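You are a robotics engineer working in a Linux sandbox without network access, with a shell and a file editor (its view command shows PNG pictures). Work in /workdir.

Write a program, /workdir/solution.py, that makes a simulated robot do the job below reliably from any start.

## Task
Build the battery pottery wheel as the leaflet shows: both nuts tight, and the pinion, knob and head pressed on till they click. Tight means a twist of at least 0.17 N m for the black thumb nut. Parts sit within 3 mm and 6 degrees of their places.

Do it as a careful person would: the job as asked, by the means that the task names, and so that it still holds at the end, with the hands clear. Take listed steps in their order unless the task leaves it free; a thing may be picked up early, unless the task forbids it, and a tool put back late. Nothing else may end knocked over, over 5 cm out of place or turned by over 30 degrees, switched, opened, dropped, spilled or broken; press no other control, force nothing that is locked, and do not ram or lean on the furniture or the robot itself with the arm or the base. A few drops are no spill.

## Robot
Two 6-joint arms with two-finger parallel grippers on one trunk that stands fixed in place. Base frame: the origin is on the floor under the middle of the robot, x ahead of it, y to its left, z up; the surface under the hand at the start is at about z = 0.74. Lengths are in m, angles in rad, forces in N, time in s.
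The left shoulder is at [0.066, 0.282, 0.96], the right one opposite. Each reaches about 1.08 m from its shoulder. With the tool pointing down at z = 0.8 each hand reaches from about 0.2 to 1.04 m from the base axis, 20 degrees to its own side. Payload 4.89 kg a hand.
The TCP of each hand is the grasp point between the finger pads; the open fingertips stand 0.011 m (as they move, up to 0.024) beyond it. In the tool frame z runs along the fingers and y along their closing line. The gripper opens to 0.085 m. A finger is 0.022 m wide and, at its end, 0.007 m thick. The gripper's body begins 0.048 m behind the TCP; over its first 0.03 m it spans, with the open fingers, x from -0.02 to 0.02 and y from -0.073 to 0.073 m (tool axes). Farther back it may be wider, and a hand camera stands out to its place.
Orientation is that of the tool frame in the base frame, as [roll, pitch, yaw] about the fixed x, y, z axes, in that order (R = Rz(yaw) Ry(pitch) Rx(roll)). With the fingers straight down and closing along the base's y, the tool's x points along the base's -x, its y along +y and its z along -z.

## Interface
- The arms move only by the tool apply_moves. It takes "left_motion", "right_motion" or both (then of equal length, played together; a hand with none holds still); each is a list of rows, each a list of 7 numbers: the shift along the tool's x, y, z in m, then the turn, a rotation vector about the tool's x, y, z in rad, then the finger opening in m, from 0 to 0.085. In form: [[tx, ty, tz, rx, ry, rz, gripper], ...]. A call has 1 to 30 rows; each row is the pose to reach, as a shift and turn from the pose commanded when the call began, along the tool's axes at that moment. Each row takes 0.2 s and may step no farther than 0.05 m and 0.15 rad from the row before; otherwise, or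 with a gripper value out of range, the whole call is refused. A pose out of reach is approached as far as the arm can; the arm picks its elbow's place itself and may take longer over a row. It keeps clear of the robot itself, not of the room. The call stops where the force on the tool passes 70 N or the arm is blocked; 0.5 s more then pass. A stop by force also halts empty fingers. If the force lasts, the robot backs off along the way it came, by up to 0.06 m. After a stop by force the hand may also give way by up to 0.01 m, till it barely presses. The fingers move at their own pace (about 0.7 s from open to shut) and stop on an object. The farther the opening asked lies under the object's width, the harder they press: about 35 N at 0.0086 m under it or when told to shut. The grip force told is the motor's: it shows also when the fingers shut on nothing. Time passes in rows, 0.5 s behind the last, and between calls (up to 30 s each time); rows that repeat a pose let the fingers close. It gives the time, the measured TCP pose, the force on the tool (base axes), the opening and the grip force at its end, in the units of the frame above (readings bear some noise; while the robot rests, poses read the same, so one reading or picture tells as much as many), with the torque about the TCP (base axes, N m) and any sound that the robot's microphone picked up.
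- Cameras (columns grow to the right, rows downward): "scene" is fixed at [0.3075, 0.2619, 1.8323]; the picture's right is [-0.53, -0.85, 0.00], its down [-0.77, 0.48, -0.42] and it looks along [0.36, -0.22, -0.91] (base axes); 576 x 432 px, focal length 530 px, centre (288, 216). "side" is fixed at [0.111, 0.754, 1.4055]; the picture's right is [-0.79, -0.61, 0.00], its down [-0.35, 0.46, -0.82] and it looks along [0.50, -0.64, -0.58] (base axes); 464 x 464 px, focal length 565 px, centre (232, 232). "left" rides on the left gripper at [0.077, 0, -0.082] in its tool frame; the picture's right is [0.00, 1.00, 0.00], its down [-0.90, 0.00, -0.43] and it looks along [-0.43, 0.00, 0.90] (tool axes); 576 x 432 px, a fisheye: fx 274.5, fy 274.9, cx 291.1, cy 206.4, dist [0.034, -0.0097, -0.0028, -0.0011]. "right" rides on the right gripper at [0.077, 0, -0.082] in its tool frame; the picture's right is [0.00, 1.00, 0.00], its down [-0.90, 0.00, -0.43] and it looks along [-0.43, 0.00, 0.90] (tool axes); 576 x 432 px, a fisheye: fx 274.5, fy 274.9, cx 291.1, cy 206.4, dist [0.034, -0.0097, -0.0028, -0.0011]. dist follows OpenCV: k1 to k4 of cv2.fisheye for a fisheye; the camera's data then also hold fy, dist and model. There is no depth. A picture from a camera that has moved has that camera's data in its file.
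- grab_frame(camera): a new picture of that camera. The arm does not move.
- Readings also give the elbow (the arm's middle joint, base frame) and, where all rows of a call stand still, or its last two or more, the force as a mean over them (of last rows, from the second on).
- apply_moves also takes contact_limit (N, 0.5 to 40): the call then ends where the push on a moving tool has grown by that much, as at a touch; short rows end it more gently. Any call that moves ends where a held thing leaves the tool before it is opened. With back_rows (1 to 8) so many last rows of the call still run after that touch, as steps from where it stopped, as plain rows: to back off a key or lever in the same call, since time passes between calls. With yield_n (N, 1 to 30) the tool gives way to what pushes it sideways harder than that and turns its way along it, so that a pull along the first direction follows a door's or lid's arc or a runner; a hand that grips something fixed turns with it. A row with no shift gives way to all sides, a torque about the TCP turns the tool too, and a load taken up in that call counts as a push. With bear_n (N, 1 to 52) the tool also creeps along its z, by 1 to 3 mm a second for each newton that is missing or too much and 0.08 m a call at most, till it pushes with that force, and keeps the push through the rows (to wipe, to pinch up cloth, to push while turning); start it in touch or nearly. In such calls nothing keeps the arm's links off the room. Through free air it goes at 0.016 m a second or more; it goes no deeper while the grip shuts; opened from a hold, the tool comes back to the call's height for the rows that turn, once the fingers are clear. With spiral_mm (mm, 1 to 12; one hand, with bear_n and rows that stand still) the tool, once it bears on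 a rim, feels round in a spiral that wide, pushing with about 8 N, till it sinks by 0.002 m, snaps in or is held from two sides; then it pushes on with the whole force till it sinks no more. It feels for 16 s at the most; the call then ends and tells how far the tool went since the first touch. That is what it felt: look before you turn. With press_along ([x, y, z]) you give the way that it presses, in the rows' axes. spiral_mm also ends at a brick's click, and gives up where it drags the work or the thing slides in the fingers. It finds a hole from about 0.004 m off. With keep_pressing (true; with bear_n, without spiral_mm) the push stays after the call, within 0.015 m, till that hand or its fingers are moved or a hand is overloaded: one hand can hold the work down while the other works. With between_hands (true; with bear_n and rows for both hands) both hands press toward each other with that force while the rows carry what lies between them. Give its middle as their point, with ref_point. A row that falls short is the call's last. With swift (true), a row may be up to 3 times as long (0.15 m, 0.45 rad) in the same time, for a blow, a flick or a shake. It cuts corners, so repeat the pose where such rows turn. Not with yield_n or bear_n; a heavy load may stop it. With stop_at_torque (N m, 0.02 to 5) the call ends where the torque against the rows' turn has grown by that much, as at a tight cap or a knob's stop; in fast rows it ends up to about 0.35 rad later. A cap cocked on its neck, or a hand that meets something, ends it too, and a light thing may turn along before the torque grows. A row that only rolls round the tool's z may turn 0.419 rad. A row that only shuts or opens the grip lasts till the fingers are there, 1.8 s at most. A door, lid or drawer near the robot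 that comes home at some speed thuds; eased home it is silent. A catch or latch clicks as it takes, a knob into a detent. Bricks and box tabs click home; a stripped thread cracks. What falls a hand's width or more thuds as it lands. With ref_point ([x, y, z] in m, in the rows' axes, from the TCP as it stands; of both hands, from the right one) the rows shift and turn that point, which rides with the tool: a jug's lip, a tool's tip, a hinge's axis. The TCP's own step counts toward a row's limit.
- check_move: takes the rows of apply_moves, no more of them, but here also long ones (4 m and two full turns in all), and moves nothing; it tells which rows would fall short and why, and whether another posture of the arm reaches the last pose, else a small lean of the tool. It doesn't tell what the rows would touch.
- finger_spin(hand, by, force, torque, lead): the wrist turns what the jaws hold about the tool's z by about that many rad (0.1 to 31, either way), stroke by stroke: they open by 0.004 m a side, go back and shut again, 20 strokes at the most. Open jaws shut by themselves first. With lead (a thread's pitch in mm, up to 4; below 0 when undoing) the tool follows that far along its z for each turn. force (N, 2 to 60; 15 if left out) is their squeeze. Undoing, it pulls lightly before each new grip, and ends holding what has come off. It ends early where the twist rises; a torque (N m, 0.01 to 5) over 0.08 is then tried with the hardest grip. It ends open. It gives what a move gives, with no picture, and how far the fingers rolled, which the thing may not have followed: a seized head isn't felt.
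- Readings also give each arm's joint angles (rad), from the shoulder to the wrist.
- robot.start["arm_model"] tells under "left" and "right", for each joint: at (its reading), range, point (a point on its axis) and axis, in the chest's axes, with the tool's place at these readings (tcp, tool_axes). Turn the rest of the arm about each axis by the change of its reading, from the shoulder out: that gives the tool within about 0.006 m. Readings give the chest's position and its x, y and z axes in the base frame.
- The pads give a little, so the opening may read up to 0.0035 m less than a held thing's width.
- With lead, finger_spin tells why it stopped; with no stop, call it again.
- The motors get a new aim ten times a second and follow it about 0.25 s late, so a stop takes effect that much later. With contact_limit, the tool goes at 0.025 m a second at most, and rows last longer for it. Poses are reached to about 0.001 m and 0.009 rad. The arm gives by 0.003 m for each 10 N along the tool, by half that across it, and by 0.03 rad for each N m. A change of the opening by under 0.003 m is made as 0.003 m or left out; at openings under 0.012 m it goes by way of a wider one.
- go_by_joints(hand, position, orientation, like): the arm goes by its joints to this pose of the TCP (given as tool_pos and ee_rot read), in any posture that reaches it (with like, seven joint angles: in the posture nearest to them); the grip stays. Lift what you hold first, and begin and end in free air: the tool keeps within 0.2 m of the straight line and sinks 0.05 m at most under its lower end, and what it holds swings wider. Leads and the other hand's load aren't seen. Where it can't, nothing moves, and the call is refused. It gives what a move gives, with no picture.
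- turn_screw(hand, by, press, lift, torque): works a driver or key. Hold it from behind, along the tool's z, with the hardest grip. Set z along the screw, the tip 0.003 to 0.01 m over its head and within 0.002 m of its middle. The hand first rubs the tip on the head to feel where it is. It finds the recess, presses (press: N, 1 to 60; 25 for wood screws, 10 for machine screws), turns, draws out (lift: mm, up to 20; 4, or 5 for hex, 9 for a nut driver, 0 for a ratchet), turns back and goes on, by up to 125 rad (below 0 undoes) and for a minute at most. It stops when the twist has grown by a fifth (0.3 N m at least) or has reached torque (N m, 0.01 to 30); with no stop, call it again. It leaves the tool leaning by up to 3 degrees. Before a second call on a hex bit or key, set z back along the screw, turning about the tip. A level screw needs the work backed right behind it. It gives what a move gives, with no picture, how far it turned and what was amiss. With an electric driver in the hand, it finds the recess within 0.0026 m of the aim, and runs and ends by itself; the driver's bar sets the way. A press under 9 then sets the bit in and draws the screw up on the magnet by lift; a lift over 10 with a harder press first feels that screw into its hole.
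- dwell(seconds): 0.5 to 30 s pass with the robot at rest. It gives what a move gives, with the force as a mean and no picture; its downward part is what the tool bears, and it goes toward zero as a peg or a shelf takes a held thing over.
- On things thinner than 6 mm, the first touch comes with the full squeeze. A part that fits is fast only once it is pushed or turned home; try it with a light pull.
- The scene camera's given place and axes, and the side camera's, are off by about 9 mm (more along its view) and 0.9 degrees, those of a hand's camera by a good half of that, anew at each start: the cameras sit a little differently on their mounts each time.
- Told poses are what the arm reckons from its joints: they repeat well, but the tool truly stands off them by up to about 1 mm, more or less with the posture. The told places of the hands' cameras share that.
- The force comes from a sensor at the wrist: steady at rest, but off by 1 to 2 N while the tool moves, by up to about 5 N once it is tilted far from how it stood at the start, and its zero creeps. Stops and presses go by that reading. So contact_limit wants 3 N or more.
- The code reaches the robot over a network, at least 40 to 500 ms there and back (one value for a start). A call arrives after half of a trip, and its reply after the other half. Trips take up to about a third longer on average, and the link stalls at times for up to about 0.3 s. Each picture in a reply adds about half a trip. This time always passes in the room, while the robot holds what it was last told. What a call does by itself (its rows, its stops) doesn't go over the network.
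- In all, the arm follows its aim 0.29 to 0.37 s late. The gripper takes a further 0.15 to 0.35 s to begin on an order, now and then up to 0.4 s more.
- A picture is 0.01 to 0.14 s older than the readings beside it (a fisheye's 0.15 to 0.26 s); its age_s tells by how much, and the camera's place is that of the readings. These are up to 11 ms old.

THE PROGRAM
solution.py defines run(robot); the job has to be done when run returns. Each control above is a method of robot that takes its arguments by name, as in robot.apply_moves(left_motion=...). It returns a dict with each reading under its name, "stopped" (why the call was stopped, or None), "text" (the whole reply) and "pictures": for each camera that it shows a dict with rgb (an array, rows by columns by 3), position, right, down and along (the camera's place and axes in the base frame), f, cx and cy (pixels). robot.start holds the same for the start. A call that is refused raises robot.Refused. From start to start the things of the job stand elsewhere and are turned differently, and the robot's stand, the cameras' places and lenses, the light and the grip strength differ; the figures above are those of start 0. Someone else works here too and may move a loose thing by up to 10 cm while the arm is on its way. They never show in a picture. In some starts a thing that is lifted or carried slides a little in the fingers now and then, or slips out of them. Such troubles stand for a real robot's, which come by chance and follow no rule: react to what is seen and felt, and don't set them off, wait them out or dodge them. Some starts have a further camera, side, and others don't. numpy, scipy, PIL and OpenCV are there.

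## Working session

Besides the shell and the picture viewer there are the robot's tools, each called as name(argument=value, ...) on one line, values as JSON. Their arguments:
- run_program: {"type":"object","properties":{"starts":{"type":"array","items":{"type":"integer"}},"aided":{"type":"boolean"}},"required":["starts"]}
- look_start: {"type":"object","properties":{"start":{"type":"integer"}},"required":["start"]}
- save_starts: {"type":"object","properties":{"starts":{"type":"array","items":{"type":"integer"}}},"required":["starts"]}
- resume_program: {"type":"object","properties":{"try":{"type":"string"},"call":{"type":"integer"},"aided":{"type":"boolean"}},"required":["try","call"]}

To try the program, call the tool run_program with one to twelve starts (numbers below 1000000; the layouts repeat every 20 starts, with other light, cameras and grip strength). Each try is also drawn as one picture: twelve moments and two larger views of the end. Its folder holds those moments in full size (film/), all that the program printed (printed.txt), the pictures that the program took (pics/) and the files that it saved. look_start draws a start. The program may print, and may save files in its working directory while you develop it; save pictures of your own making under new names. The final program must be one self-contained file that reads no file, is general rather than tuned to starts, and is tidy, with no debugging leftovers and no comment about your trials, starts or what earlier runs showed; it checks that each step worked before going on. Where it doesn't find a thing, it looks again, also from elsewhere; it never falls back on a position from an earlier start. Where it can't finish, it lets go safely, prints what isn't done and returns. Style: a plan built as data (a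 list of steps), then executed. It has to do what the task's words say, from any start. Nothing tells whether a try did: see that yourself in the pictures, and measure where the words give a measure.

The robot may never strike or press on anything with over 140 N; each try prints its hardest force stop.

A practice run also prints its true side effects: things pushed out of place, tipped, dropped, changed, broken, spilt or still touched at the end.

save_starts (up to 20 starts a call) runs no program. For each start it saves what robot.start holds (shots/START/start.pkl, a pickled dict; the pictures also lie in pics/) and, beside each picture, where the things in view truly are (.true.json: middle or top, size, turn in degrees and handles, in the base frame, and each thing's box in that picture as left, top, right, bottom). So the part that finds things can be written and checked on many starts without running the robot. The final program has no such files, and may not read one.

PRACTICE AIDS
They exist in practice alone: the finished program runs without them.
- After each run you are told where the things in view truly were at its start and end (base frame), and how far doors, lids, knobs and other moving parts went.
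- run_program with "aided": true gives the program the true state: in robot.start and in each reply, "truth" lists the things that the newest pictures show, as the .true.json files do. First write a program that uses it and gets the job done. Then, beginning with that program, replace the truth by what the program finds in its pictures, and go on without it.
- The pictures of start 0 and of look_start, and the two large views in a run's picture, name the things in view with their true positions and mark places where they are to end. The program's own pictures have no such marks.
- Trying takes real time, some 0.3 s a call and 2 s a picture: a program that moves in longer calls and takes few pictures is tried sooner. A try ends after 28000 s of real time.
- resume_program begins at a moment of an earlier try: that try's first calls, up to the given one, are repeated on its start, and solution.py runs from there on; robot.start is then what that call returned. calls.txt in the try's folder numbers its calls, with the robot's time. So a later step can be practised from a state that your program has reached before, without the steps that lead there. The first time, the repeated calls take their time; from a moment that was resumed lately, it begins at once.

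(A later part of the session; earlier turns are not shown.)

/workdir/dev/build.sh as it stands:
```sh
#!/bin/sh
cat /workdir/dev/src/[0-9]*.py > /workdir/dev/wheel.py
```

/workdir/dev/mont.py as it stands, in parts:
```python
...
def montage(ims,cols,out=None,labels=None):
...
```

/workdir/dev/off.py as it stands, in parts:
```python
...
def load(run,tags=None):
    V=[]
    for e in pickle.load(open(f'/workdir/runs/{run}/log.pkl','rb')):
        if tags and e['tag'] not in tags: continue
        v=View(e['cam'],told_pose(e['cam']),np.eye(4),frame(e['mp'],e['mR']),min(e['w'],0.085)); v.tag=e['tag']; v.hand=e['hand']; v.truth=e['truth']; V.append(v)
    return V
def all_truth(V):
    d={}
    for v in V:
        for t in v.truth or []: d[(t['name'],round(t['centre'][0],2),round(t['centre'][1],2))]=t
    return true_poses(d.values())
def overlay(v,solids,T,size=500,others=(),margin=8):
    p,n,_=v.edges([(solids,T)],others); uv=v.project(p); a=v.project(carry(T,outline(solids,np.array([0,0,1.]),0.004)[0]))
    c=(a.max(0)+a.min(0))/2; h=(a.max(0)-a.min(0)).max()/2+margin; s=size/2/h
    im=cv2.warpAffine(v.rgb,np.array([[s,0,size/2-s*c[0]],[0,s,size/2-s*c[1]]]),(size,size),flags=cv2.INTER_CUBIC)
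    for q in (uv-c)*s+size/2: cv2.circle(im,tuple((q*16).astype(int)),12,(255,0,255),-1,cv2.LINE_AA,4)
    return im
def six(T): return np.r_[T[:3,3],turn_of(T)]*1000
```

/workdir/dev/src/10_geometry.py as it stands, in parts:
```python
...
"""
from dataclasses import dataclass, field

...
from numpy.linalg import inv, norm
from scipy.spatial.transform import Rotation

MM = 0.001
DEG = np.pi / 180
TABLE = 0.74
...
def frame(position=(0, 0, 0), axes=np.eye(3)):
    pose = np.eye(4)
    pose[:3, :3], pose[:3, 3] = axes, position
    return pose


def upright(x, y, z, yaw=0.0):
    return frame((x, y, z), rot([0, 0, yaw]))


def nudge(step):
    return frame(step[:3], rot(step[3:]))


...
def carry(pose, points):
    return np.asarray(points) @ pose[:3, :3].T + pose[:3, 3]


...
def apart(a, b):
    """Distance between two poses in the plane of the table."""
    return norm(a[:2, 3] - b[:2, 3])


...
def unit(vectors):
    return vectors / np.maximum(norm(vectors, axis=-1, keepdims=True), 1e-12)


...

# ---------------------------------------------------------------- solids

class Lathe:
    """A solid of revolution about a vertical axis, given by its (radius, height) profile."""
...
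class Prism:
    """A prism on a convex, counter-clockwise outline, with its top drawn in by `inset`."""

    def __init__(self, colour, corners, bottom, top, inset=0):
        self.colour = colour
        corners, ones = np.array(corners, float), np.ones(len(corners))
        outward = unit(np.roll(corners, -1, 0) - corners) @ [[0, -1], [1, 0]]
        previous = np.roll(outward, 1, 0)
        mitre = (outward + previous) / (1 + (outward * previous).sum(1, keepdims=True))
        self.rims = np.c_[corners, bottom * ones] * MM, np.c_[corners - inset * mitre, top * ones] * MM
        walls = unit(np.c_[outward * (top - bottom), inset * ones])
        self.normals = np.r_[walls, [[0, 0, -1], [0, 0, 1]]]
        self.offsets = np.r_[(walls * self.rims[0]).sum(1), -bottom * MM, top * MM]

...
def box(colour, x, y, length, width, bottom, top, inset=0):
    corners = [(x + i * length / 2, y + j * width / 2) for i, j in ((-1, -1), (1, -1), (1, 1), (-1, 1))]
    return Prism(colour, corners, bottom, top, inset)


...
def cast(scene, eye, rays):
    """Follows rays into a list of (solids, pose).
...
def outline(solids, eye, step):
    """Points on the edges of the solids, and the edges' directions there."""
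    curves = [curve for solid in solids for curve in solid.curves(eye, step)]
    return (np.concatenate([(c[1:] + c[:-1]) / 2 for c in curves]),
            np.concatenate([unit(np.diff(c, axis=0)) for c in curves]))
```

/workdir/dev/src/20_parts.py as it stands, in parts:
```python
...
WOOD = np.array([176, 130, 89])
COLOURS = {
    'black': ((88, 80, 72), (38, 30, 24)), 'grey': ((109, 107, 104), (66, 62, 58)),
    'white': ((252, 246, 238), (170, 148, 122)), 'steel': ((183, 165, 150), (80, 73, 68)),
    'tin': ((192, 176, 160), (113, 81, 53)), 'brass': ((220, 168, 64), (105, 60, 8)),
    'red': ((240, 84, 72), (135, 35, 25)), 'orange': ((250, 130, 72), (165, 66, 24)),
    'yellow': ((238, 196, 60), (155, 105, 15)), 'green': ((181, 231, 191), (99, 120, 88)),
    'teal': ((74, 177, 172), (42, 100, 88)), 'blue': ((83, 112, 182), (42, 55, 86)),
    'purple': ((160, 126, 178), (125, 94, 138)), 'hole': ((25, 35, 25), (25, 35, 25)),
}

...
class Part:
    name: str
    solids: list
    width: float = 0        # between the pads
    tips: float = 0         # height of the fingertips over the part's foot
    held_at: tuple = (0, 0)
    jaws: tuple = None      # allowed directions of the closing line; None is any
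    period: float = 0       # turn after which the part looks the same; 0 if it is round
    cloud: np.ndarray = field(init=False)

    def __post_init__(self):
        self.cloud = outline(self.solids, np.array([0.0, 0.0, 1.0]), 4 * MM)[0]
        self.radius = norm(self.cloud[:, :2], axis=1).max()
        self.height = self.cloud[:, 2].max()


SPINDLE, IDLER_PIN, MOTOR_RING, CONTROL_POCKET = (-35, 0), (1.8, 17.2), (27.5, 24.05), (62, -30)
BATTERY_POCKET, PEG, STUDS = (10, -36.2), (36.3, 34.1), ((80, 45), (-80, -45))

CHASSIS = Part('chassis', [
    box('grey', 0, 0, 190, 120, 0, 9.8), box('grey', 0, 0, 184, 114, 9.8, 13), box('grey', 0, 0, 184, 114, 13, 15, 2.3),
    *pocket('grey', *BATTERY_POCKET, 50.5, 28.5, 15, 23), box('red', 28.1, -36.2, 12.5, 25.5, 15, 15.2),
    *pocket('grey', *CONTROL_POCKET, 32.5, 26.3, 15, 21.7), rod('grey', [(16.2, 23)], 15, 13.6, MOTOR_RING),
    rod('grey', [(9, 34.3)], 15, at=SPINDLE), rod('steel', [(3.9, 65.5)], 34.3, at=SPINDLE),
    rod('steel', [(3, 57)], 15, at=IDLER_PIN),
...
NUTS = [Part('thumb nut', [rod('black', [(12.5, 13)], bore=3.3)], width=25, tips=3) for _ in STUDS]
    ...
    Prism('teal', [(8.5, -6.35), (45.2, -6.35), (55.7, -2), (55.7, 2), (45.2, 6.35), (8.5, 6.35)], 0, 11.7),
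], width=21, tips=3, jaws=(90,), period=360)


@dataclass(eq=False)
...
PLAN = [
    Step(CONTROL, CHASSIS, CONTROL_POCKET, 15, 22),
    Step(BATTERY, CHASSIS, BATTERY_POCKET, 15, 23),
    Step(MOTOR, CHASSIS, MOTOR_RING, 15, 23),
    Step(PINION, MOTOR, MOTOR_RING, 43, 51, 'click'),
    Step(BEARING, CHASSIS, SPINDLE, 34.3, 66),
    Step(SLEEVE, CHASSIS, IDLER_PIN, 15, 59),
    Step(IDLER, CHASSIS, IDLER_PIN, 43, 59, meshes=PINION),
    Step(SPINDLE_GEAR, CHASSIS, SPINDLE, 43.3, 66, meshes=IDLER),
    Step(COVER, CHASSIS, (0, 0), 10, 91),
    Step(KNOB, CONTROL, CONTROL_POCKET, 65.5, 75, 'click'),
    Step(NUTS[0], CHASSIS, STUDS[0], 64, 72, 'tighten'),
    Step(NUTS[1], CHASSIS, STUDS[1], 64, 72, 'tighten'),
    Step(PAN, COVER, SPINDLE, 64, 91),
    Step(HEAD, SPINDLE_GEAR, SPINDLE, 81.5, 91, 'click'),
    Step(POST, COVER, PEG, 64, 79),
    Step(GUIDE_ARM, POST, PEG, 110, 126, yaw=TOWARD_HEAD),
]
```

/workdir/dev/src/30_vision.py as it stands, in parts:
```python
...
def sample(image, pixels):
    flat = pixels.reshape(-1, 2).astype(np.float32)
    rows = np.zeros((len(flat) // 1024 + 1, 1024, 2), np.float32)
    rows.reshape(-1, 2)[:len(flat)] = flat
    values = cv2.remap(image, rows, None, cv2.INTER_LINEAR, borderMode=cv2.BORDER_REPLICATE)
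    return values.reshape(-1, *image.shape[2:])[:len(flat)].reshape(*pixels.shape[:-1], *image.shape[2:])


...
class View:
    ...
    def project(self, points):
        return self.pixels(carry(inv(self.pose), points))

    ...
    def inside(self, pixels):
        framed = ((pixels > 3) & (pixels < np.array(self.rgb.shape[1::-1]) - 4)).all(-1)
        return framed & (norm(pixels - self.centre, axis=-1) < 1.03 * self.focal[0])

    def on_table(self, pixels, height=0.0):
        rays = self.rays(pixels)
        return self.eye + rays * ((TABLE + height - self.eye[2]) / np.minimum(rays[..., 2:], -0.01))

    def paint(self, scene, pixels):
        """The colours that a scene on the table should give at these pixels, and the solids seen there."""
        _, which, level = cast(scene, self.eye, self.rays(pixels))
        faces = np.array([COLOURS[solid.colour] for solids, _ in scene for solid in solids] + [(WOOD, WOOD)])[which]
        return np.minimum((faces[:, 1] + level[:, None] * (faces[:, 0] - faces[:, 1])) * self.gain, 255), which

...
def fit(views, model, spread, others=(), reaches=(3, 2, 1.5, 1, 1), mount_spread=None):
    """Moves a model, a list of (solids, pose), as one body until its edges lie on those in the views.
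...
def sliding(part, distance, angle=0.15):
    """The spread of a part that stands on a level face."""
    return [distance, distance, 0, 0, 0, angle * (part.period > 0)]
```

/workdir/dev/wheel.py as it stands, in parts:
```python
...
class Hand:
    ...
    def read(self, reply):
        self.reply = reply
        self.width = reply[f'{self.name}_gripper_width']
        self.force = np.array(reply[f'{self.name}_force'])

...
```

View /workdir/tmp/a.png

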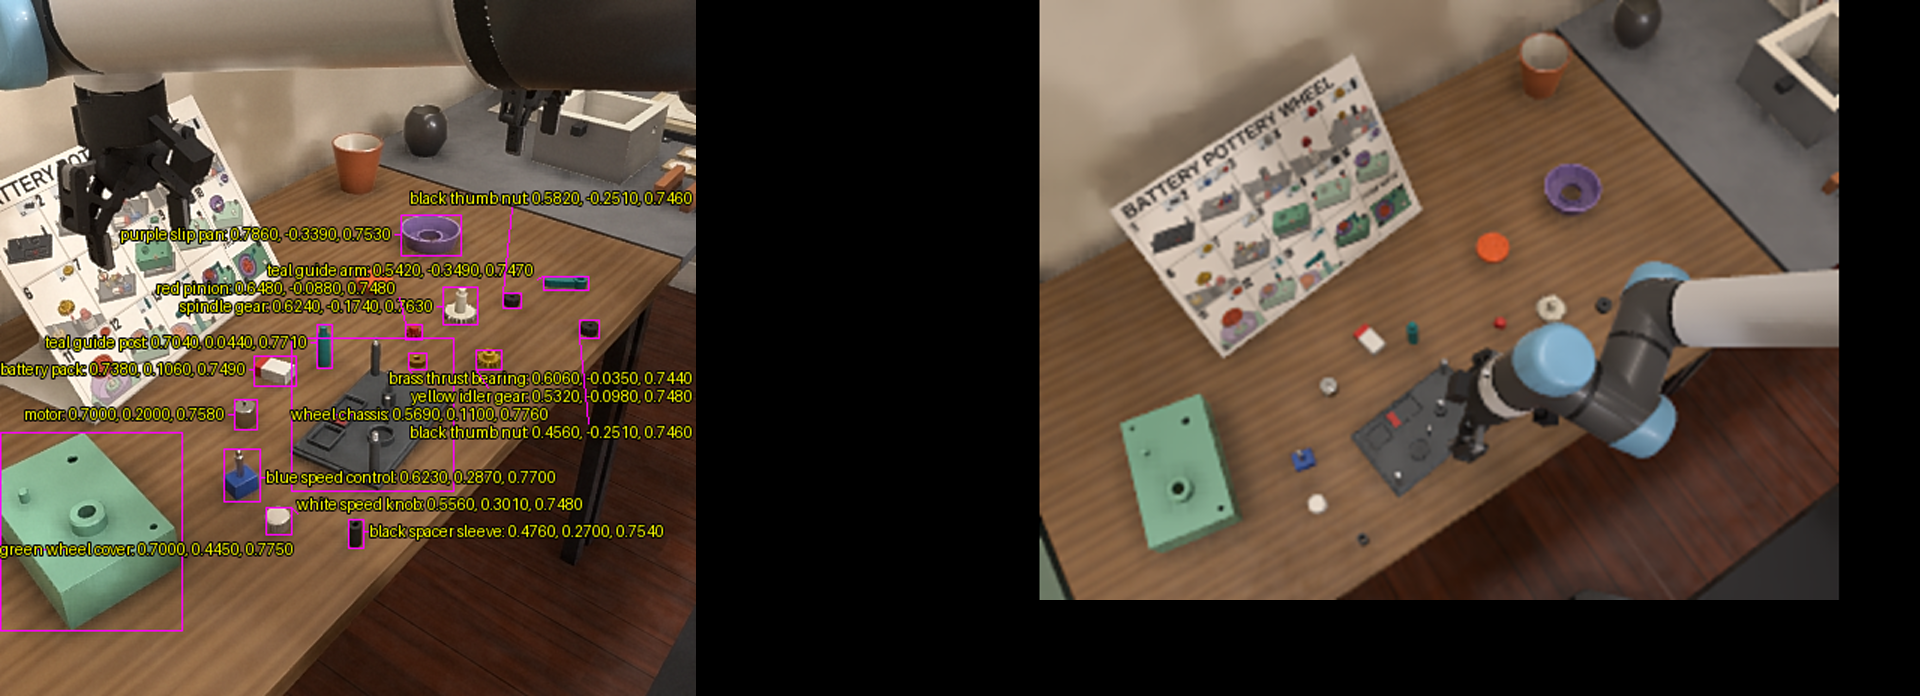

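```bash
cd /workdir; python3 - <<'E'
s=open('dev/src/10_geometry.py').read()
s=s.replace('with its top drawn in by `inset`."""','with its top drawn in by `inset` (one figure, or x and y)."""')
s=s.replace("np.c_[corners - inset * mitre, top * ones]","np.c_[corners - mitre * inset, top * ones]").replace("np.c_[outward * (top - bottom), inset * ones]","np.c_[outward * (top - bottom), (outward ** 2 * inset).sum(1)]")
open('dev/src/10_geometry.py','w').write(s)
s=open('dev/src/20_parts.py').read()
s=s.replace('''    cloud: np.ndarray = field(init=False)

    def __post_init__(self):
        self.cloud = outline(self.solids, np.array([0.0, 0.0, 1.0]), 4 * MM)[0]
        self.radius = norm(self.cloud[:, :2], axis=1).max()
        self.height = self.cloud[:, 2].max()
''','''
    def __post_init__(self):
        above = np.array([0.0, 0.0, 2.0])
        edges = outline(self.solids, above, 4 * MM)[0]
        self.low, self.high = edges.min(0), edges.max(0)
        self.middle, self.height = (self.low + self.high) / 2, self.high[2]
        self.radius = norm(edges[:, :2], axis=1).max()
        rays = unit(lattice(self.low * [1, 1, 0], self.high * [1, 1, 0], 12 * MM).reshape(-1, 3) - above)
        depth = cast([(self.solids, np.eye(4))], above, rays)[0]
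        self.cloud = np.r_[edges, (above + rays * depth[:, None])[np.isfinite(depth)]]
''')
s=s.replace('''], width=21, tips=3, jaws=(90,), period=360)
''','''], width=21, tips=3, jaws=(90,), period=360)
LEAFLET = Part('leaflet', [box('print', 0, 0, 272, 410, 0, 260, inset=(135, 0))], period=360)
''')
s=s.replace("'hole': ((25, 35, 25), (25, 35, 25)),","'hole': ((25, 35, 25), (25, 35, 25)),\n    'print': ((250, 244, 235), (225, 215, 200)),")
# corrected heights
s=s.replace("CONTROL_POCKET, 15, 22)","CONTROL_POCKET, 16, 22)").replace("BATTERY_POCKET, 15, 23),\n    Step","BATTERY_POCKET, 16, 23),\n    Step").replace("MOTOR_RING, 15, 23)","MOTOR_RING, 16, 23)").replace("MOTOR_RING, 43, 51","MOTOR_RING, 44, 52").replace("SPINDLE, 34.3, 66)","SPINDLE, 35, 66)").replace("IDLER_PIN, 15, 59","IDLER_PIN, 16, 59").replace("IDLER_PIN, 43, 59","IDLER_PIN, 44, 59").replace("SPINDLE, 43.3, 66","SPINDLE, 44, 66").replace("(0, 0), 10, 91","(0, 0), 10.7, 91").replace("65.5, 75","68, 76").replace("64, 72","64.5, 72").replace("SPINDLE, 64, 91","SPINDLE, 64.5, 91").replace("81.5, 91","82.5, 91").replace("PEG, 64, 79","PEG, 64.5, 79").replace("PEG, 110, 126","PEG, 110.5, 127")
open('dev/src/20_parts.py','w').write(s)
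s=open('dev/src/10_geometry.py').read()
s=s.replace("from dataclasses import dataclass, field","from dataclasses import dataclass")
s=s.replace('''

# ---------------------------------------------------------------- solids''','''

def lattice(low, high, step):
    """A grid of points that fills a box, as an array with the coordinates last."""
    return np.stack(np.meshgrid(*[np.arange(a, b + 1e-9, step) for a, b in zip(low, high)], indexing='ij'), -1)


# ---------------------------------------------------------------- solids''')
open('dev/src/10_geometry.py','w').write(s)
E
cat > dev/src/40_finding.py <<'E'
# ---------------------------------------------------------------- finding things

def likeness(seen, expected):
    """How well colours agree, from 0 to 1. Shade counts for little, hue for much."""
    ratio = np.log(seen + np.float32(35)) - np.log(expected + np.float32(35))
    shade = ratio.mean(-1)
    hue = ((ratio - shade[..., None]) ** 2).sum(-1)
    return np.exp(-0.5 * (hue / 0.11 ** 2 + (shade / np.where(shade < 0, 0.4, 0.25)) ** 2))


def likeness_to(view, colours, seen):
    """Likeness to the best of the named materials."""
    faces = [np.minimum(face * view.gain, 255) for colour in colours for face in COLOURS[colour]]
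    return np.max([likeness(seen, face.astype(np.float32)) for face in faces], axis=0)


class Backdrop:
    """A view at half size, and how well the table and the things already known explain each pixel."""

    def __init__(self, view, known):
        self.view = view
        self.seen = cv2.pyrDown(view.rgb).astype(np.float32)
        pixels = lattice((0, 0), np.array(self.seen.shape[:2]) - 1, 1)[..., ::-1] * 2
        rays = view.rays(pixels)
        self.explained = likeness(self.seen, WOOD * view.gain)
        self.open = view.inside(pixels)
        self.open &= cast([view.fingers], view.eye, rays.reshape(-1, 3))[1].reshape(self.open.shape) < 0
        for part, pose in known:
            low, high = view.window(part, pose, 6)
            near = ((pixels >= low) & (pixels <= high)).all(-1)
            covered = np.zeros(near.shape, np.uint8)
            covered[near] = cast([(part.solids, pose)], view.eye, rays[near])[1] >= 0
            covered = cv2.dilate(covered, np.ones((3, 3))) > 0
            fits = 1 if part is LEAFLET else likeness_to(view, {s.colour for s in part.solids}, self.seen[covered])
            self.explained[covered] = np.maximum(self.explained[covered], fits)

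    def novelty(self, colours):
        """For each pixel, the chance that it shows one of the materials where none is known to be."""
        fits = likeness_to(self.view, colours, self.seen)
        return (fits / (fits + self.explained + 0.03)).astype(np.float32)


def candidates(backdrops, part, points, count):
    """Of a lattice of points, those on which the views agree that something of the part's colour is there."""
    total, weight = 0, 0.3
    for backdrop in backdrops:
        view = backdrop.view
        size = min((part.high - part.low)[:2]) / 2 * view.focal[0] / 2 / (view.eye[2] - TABLE)
        novelty, shown = backdrop.novelty([part.solids[0].colour]), backdrop.open.astype(np.float32)
        inner, outer = (cv2.GaussianBlur(novelty * shown, (0, 0), k * size)
                        / (cv2.GaussianBlur(shown, (0, 0), k * size) + 0.01) for k in (0.5, 1.5))
        pixels = view.project(points)
        trust = sample(shown, pixels / 2) * view.inside(pixels) * unit(view.eye - points)[..., 2] ** 4
        total, weight = total + trust * sample(inner - 0.7 * outer, pixels / 2), weight + trust
    votes = total / weight
    peaks = (votes == maximum_filter(votes, 7)) & (votes > max(0.03, 0.25 * votes.max()))
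    return points[peaks][np.argsort(-votes[peaks])[:count]]


class Trial:
    """Rates poses of a part near one point by how its colours fill its silhouette, and only that."""

    def __init__(self, backdrops, part, point, others):
        self.part, self.patches = part, []
        reach = norm(part.high - part.middle) * 1.2 + 10 * MM
        for backdrop in backdrops:
            view = backdrop.view
            radius = reach * view.focal[0] / norm(point - view.eye)
            pixels = view.project(point) + lattice((-radius, -radius), (radius, radius), max(1, radius / 22)).reshape(-1, 2)
            pixels = pixels[view.inside(pixels) & (sample(backdrop.open.astype(np.float32), pixels / 2) > 0.9)]
            rays, seen = view.rays(pixels), sample(view.rgb.astype(np.float32), pixels)
            explained = sample(backdrop.explained.astype(np.float32), pixels / 2)
            fits = {colour: likeness_to(view, [colour], seen) for colour in {s.colour for s in part.solids}}
            chances = np.array([fits[s.colour] / (fits[s.colour] + explained + 0.03) for s in part.solids])
            self.patches.append((view.eye, rays, cast(others, view.eye, rays)[0], chances))

    def gain(self, pose):
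        total = 0
        for eye, rays, hidden_beyond, chances in self.patches:
            depth, which, _ = cast([(self.part.solids, pose)], eye, rays)
            shown = np.flatnonzero(depth < hidden_beyond)
            total += (chances[which[shown], shown] - 0.3).sum()
        return total

    def climb(self, pose, steps):
        """Improves a pose by shifts and by turns about the part's middle, in ever smaller steps."""
        best, middle = self.gain(pose), frame(self.part.middle)
        for scale in (1, 0.5, 0.25):
            for _ in range(4):
                before = best
                for step in np.diag(steps)[np.flatnonzero(steps)] * scale:
                    for sign in (1, -1):
                        tried = pose @ middle @ nudge(sign * step) @ inv(middle)
                        gain = self.gain(tried)
                        if gain > best:
                            best, pose = gain, tried
                            break
                if best == before:
                    break
        return best, pose


def colour_match(views, part, pose, others):
    """The share of a part's silhouette that has its colour, and of the border round it that has not."""
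    inner, border = [], []
    for view in views:
        low, high = view.window(part, pose, 8)
        step = max(1, (high - low).max() / 70)
        grid = lattice(low, high, step)
        pixels = grid.reshape(-1, 2)
        rays, seen = view.rays(pixels), sample(view.rgb.astype(np.float32), pixels)
        which = cast([(part.solids, pose), view.fingers, *others], view.eye, rays)[1]
        clear = view.inside(pixels) & (cast([view.fingers], view.eye, rays)[1] < 0)
        own = (which >= 0) & (which < len(part.solids))
        behind = np.maximum(likeness(seen, view.paint(others, pixels)[0]), likeness(seen, WOOD * view.gain))
        fits = likeness_to(view, {s.colour for s in part.solids}, seen)
        near, far = (cv2.dilate(own.reshape(grid.shape[:2]).astype(np.uint8), np.ones((k, k))).ravel() > 0 for k in (3, 9))
        inner.append((fits / (fits + likeness(seen, WOOD * view.gain) + 0.02))[own & clear])
        border.append((1 - fits / (fits + behind + 0.02))[far & ~near & clear])
    return [np.concatenate(values).sum() / (sum(map(len, values)) + 3) for values in (inner, border)]


def best_views(backdrops, part, point, count=3):
    """The views that show a place largest and from most nearly above."""
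    def merit(backdrop):
        view = backdrop.view
        pixels = view.project(point + lattice((-1, -1, 0), (1, 1, 0), 1).reshape(-1, 3) * 0.6 * part.radius)
        shown = (view.inside(pixels) * sample(backdrop.open.astype(np.float32), pixels / 2)).mean()
        return shown ** 2 * (view.eye[2] - point[2]) / norm(view.eye - point) ** 2
    return sorted(backdrops, key=merit, reverse=True)[:count]


def find_standing(backdrops, part, low, high, known, count=6):
    """(rating, pose) for each place within the bounds at which the part may be standing on the table."""
    level = TABLE + part.middle[2]
    found = []
    for point in candidates(backdrops, part, lattice((*low, level), (*high, level), max(3 * MM, part.radius / 12)), count):
        chosen = best_views(backdrops, part, point)
        views = [backdrop.view for backdrop in chosen]
        others = [(thing.solids, pose) for thing, pose in known if apart(pose, frame(point)) < thing.radius + part.radius + 0.05]
        trial = Trial(chosen, part, point, others)
        yaws = np.arange(0, part.period, 20) if part.jaws or part.period > 90 else [0]
        starts = sorted((upright(*point, yaw * DEG) @ frame(-part.middle) for yaw in yaws), key=trial.gain)[-4:]
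        steps = [part.radius / 6, part.radius / 6, 0, 0, 0, 0.15 * (len(yaws) > 1)]
        pose = max((trial.climb(start, steps) for start in starts), key=lambda result: result[0])[1]
        turns = [0] if len(yaws) > 1 or not part.period else np.arange(4) * part.period / 4
        pose, support = max((fit(views, [(part.solids, pose @ upright(0, 0, 0, turn * DEG))], sliding(part, 0.005), others)
                             for turn in turns), key=lambda result: result[1])
        inner, border = colour_match(views, part, pose, others)
        found.append((inner * border ** 2 * support, pose, inner, border, support))
    return sorted(found, key=lambda result: -result[0])


E
python3 - <<'E'
s=open('/workdir/dev/src/30_vision.py').read()
a=s.index('    def on_table('); b=s.index('    def paint(')
s=s[:a]+'''    def window(self, part, pose, margin):
        """Corners of the rectangle of pixels round a part."""
        pixels = self.project(carry(pose, part.cloud))
        return pixels.min(0) - margin, pixels.max(0) + margin

'''+s[b:]
open('/workdir/dev/src/30_vision.py','w').write(s)
s=open('/workdir/dev/src/10_geometry.py').read()
s=s.replace("from scipy.spatial.transform","from scipy.ndimage import maximum_filter\nfrom scipy.spatial.transform")
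open('/workdir/dev/src/10_geometry.py','w').write(s)
E
dev/build.sh
cat > tmp/d.py <<'E'
import sys; sys.path.insert(0,'/workdir/dev')
from off import *
import warnings; warnings.simplefilter('ignore')
M=pickle.load(open('tmp/mounts.pkl','rb')); ims=[]
for k in map(int,sys.argv[1:]):
    V=load(f'006_start{k}'); tr=all_truth(V); t0=time.time()
    B=[Backdrop(v,[]) for v in V if v.hand=='left' and v.tag=='survey']
    r=find_standing(B,CHASSIS,(.4,-.4),(1,.4),[],3); print(k,'chassis uncal',[(np.array([x[0],*x[2:]]),six(inv(tr[CHASSIS])@x[1])[[0,1,5]]) for x in r][:2],round(time.time()-t0,1))
    for v in V: v.pose=v.told@M[k,v.hand]
    B=[Backdrop(v,[]) for v in V]
    r=find_standing(B,LEAFLET,(.7,-.4),(1.25,.4),[],2); print(k,'leaflet',[(np.array([x[0],*x[2:]]),six(x[1])[[0,1,5]]) for x in r],round(time.time()-t0,1))
    ims+=[overlay(V[i],LEAFLET.solids,r[0][1],400) for i in (2,5)]
    known=[(CHASSIS,tr[CHASSIS]),(LEAFLET,r[0][1])]
    B=[Backdrop(v,known) for v in V]
    if k==int(sys.argv[1]):
      for p in [s.part for s in PLAN if s.part is not NUTS[1]]:
        r=find_standing(B,p,(.35,-.62),(1.05,.62),known)
        who=lambda T:min([(apart(T,P),q.name) for q,P in tr.items()])
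        print(f'{p.name:15s}',*[f'{who(x[1])[1][:9]}({who(x[1])[0]*1000:.0f}) {x[0]:.2f}[{x[2]:.2f} {x[3]:.2f} {x[4]:.2f}]' for x in r[:3]],round(time.time()-t0,1))
montage(ims,4,'tmp/a.png')
E
python3 tmp/d.py 0 1 2 4
```

```text
0 chassis uncal [(array([0.26, 0.95, 0.89, 0.35]), array([-8.09, -1.42,  5.95])), (array([0.01, 0.85, 0.52, 0.04]), array([ 315.34, -172.43, 1248.32]))] 3.9
0 leaflet [(array([0.38, 0.9 , 0.91, 0.5 ]), array([1005.93,  135.63,  149.69])), (array([0.01, 0.59, 0.57, 0.04]), array([  663.58,   628.17, -2330.8 ]))] 5.0
speed control   speed con(1) 0.36[0.93 0.80 0.61] guide pos(9) 0.02[0.37 0.85 0.08] 6.4
battery pack    battery p(0) 0.29[0.92 0.76 0.54] spindle g(5) 0.04[0.83 0.55 0.17] speed kno(2) 0.04[0.56 0.80 0.10] 7.7
motor           motor(1) 0.17[0.78 0.66 0.50] thumb nut(2) 0.07[0.73 0.69 0.19] speed kno(2) 0.02[0.76 0.61 0.08] 8.4
pinion          pinion(1) 0.26[0.88 0.96 0.31] battery p(21) 0.04[0.45 0.87 0.12] pinion(148) 0.01[0.55 0.65 0.06] 9.4
thrust bearing  thrust be(1) 0.44[0.75 0.98 0.61] idler gea(2) 0.08[0.82 0.62 0.24] pinion(152) 0.02[0.57 0.62 0.09] 9.9
spacer sleeve   spacer sl(0) 0.52[0.90 0.89 0.72] thumb nut(5) 0.08[0.82 0.75 0.18] thumb nut(5) 0.07[0.83 0.67 0.19] 10.5
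idler gear      idler gea(2) 0.41[0.75 0.99 0.57] thrust be(6) 0.04[0.46 1.00 0.10] 11.2
spindle gear    spindle g(1) 0.28[0.92 0.71 0.59] battery p(6) 0.02[0.72 0.80 0.04] slip pan(27) 0.01[0.77 0.41 0.12] 12.5
cover           cover(1) 0.65[0.97 0.97 0.71] slip pan(294) 0.04[0.86 0.49 0.18] guide arm(252) 0.03[0.87 0.48 0.13] 15.5
speed knob      speed kno(1) 0.32[0.92 0.76 0.60] motor(6) 0.06[0.67 0.64 0.21] thumb nut(0) 0.05[0.69 0.77 0.13] 16.1
thumb nut       thumb nut(1) 0.55[0.85 0.96 0.70] thumb nut(1) 0.52[0.87 0.93 0.68] spacer sl(7) 0.09[0.66 0.91 0.16] 16.6
slip pan        slip pan(2) 0.63[0.96 1.00 0.66] guide arm(234) 0.01[0.80 0.40 0.04] slip pan(284) 0.00[0.76 0.40 0.03] 17.5
wheel head      pinion(137) 0.52[0.94 0.96 0.61] slip pan(244) 0.03[0.89 0.57 0.12] 17.9
guide post      guide pos(1) 0.45[0.81 1.00 0.56] guide arm(2) 0.05[0.29 0.92 0.20] guide arm(22) 0.04[0.28 0.91 0.15] 18.4
guide arm       guide arm(1) 0.44[0.66 1.00 0.66] guide pos(44) 0.04[0.56 0.85 0.09] 19.1
1 chassis uncal [(array([0.31, 0.95, 0.89, 0.42]), array([-0.57, -1.66,  5.12])), (array([0.02, 0.9 , 0.46, 0.09]), array([  79.77,  291.34, 3038.04]))] 3.3
1 leaflet [(array([0.56, 0.91, 0.95, 0.69]), array([1110.07,   94.84,  -73.76])), (array([0.01, 0.44, 0.84, 0.03]), array([ 900.09,  137.43, 1659.09]))] 4.2
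2 chassis uncal [(array([0.29, 0.93, 0.87, 0.4 ]), array([-0.41,  0.88, -7.33])), (array([0.01, 0.82, 0.52, 0.04]), array([-244.46,   72.72, 3040.4 ]))] 3.6
2 leaflet [(array([0.02, 0.53, 0.84, 0.05]), array([ 883.82,  129.8 , 1247.33])), (array([0.01, 0.49, 0.69, 0.05]), array([ 863.85,    5.86, 1291.68]))] 4.5
4 chassis uncal [(array([0.24, 0.92, 0.93, 0.31]), array([-4.52, -0.68,  0.79])), (array([0.02, 0.88, 0.47, 0.09]), array([ 114.42, -201.73,  -81.25]))] 3.2
4 leaflet [(array([0.02, 0.55, 0.78, 0.05]), array([ 932.13,  113.35, 1525.9 ])), (array([0.01, 0.55, 0.8 , 0.04]), array([947.13, 122.62, 952.76]))] 4.2
```

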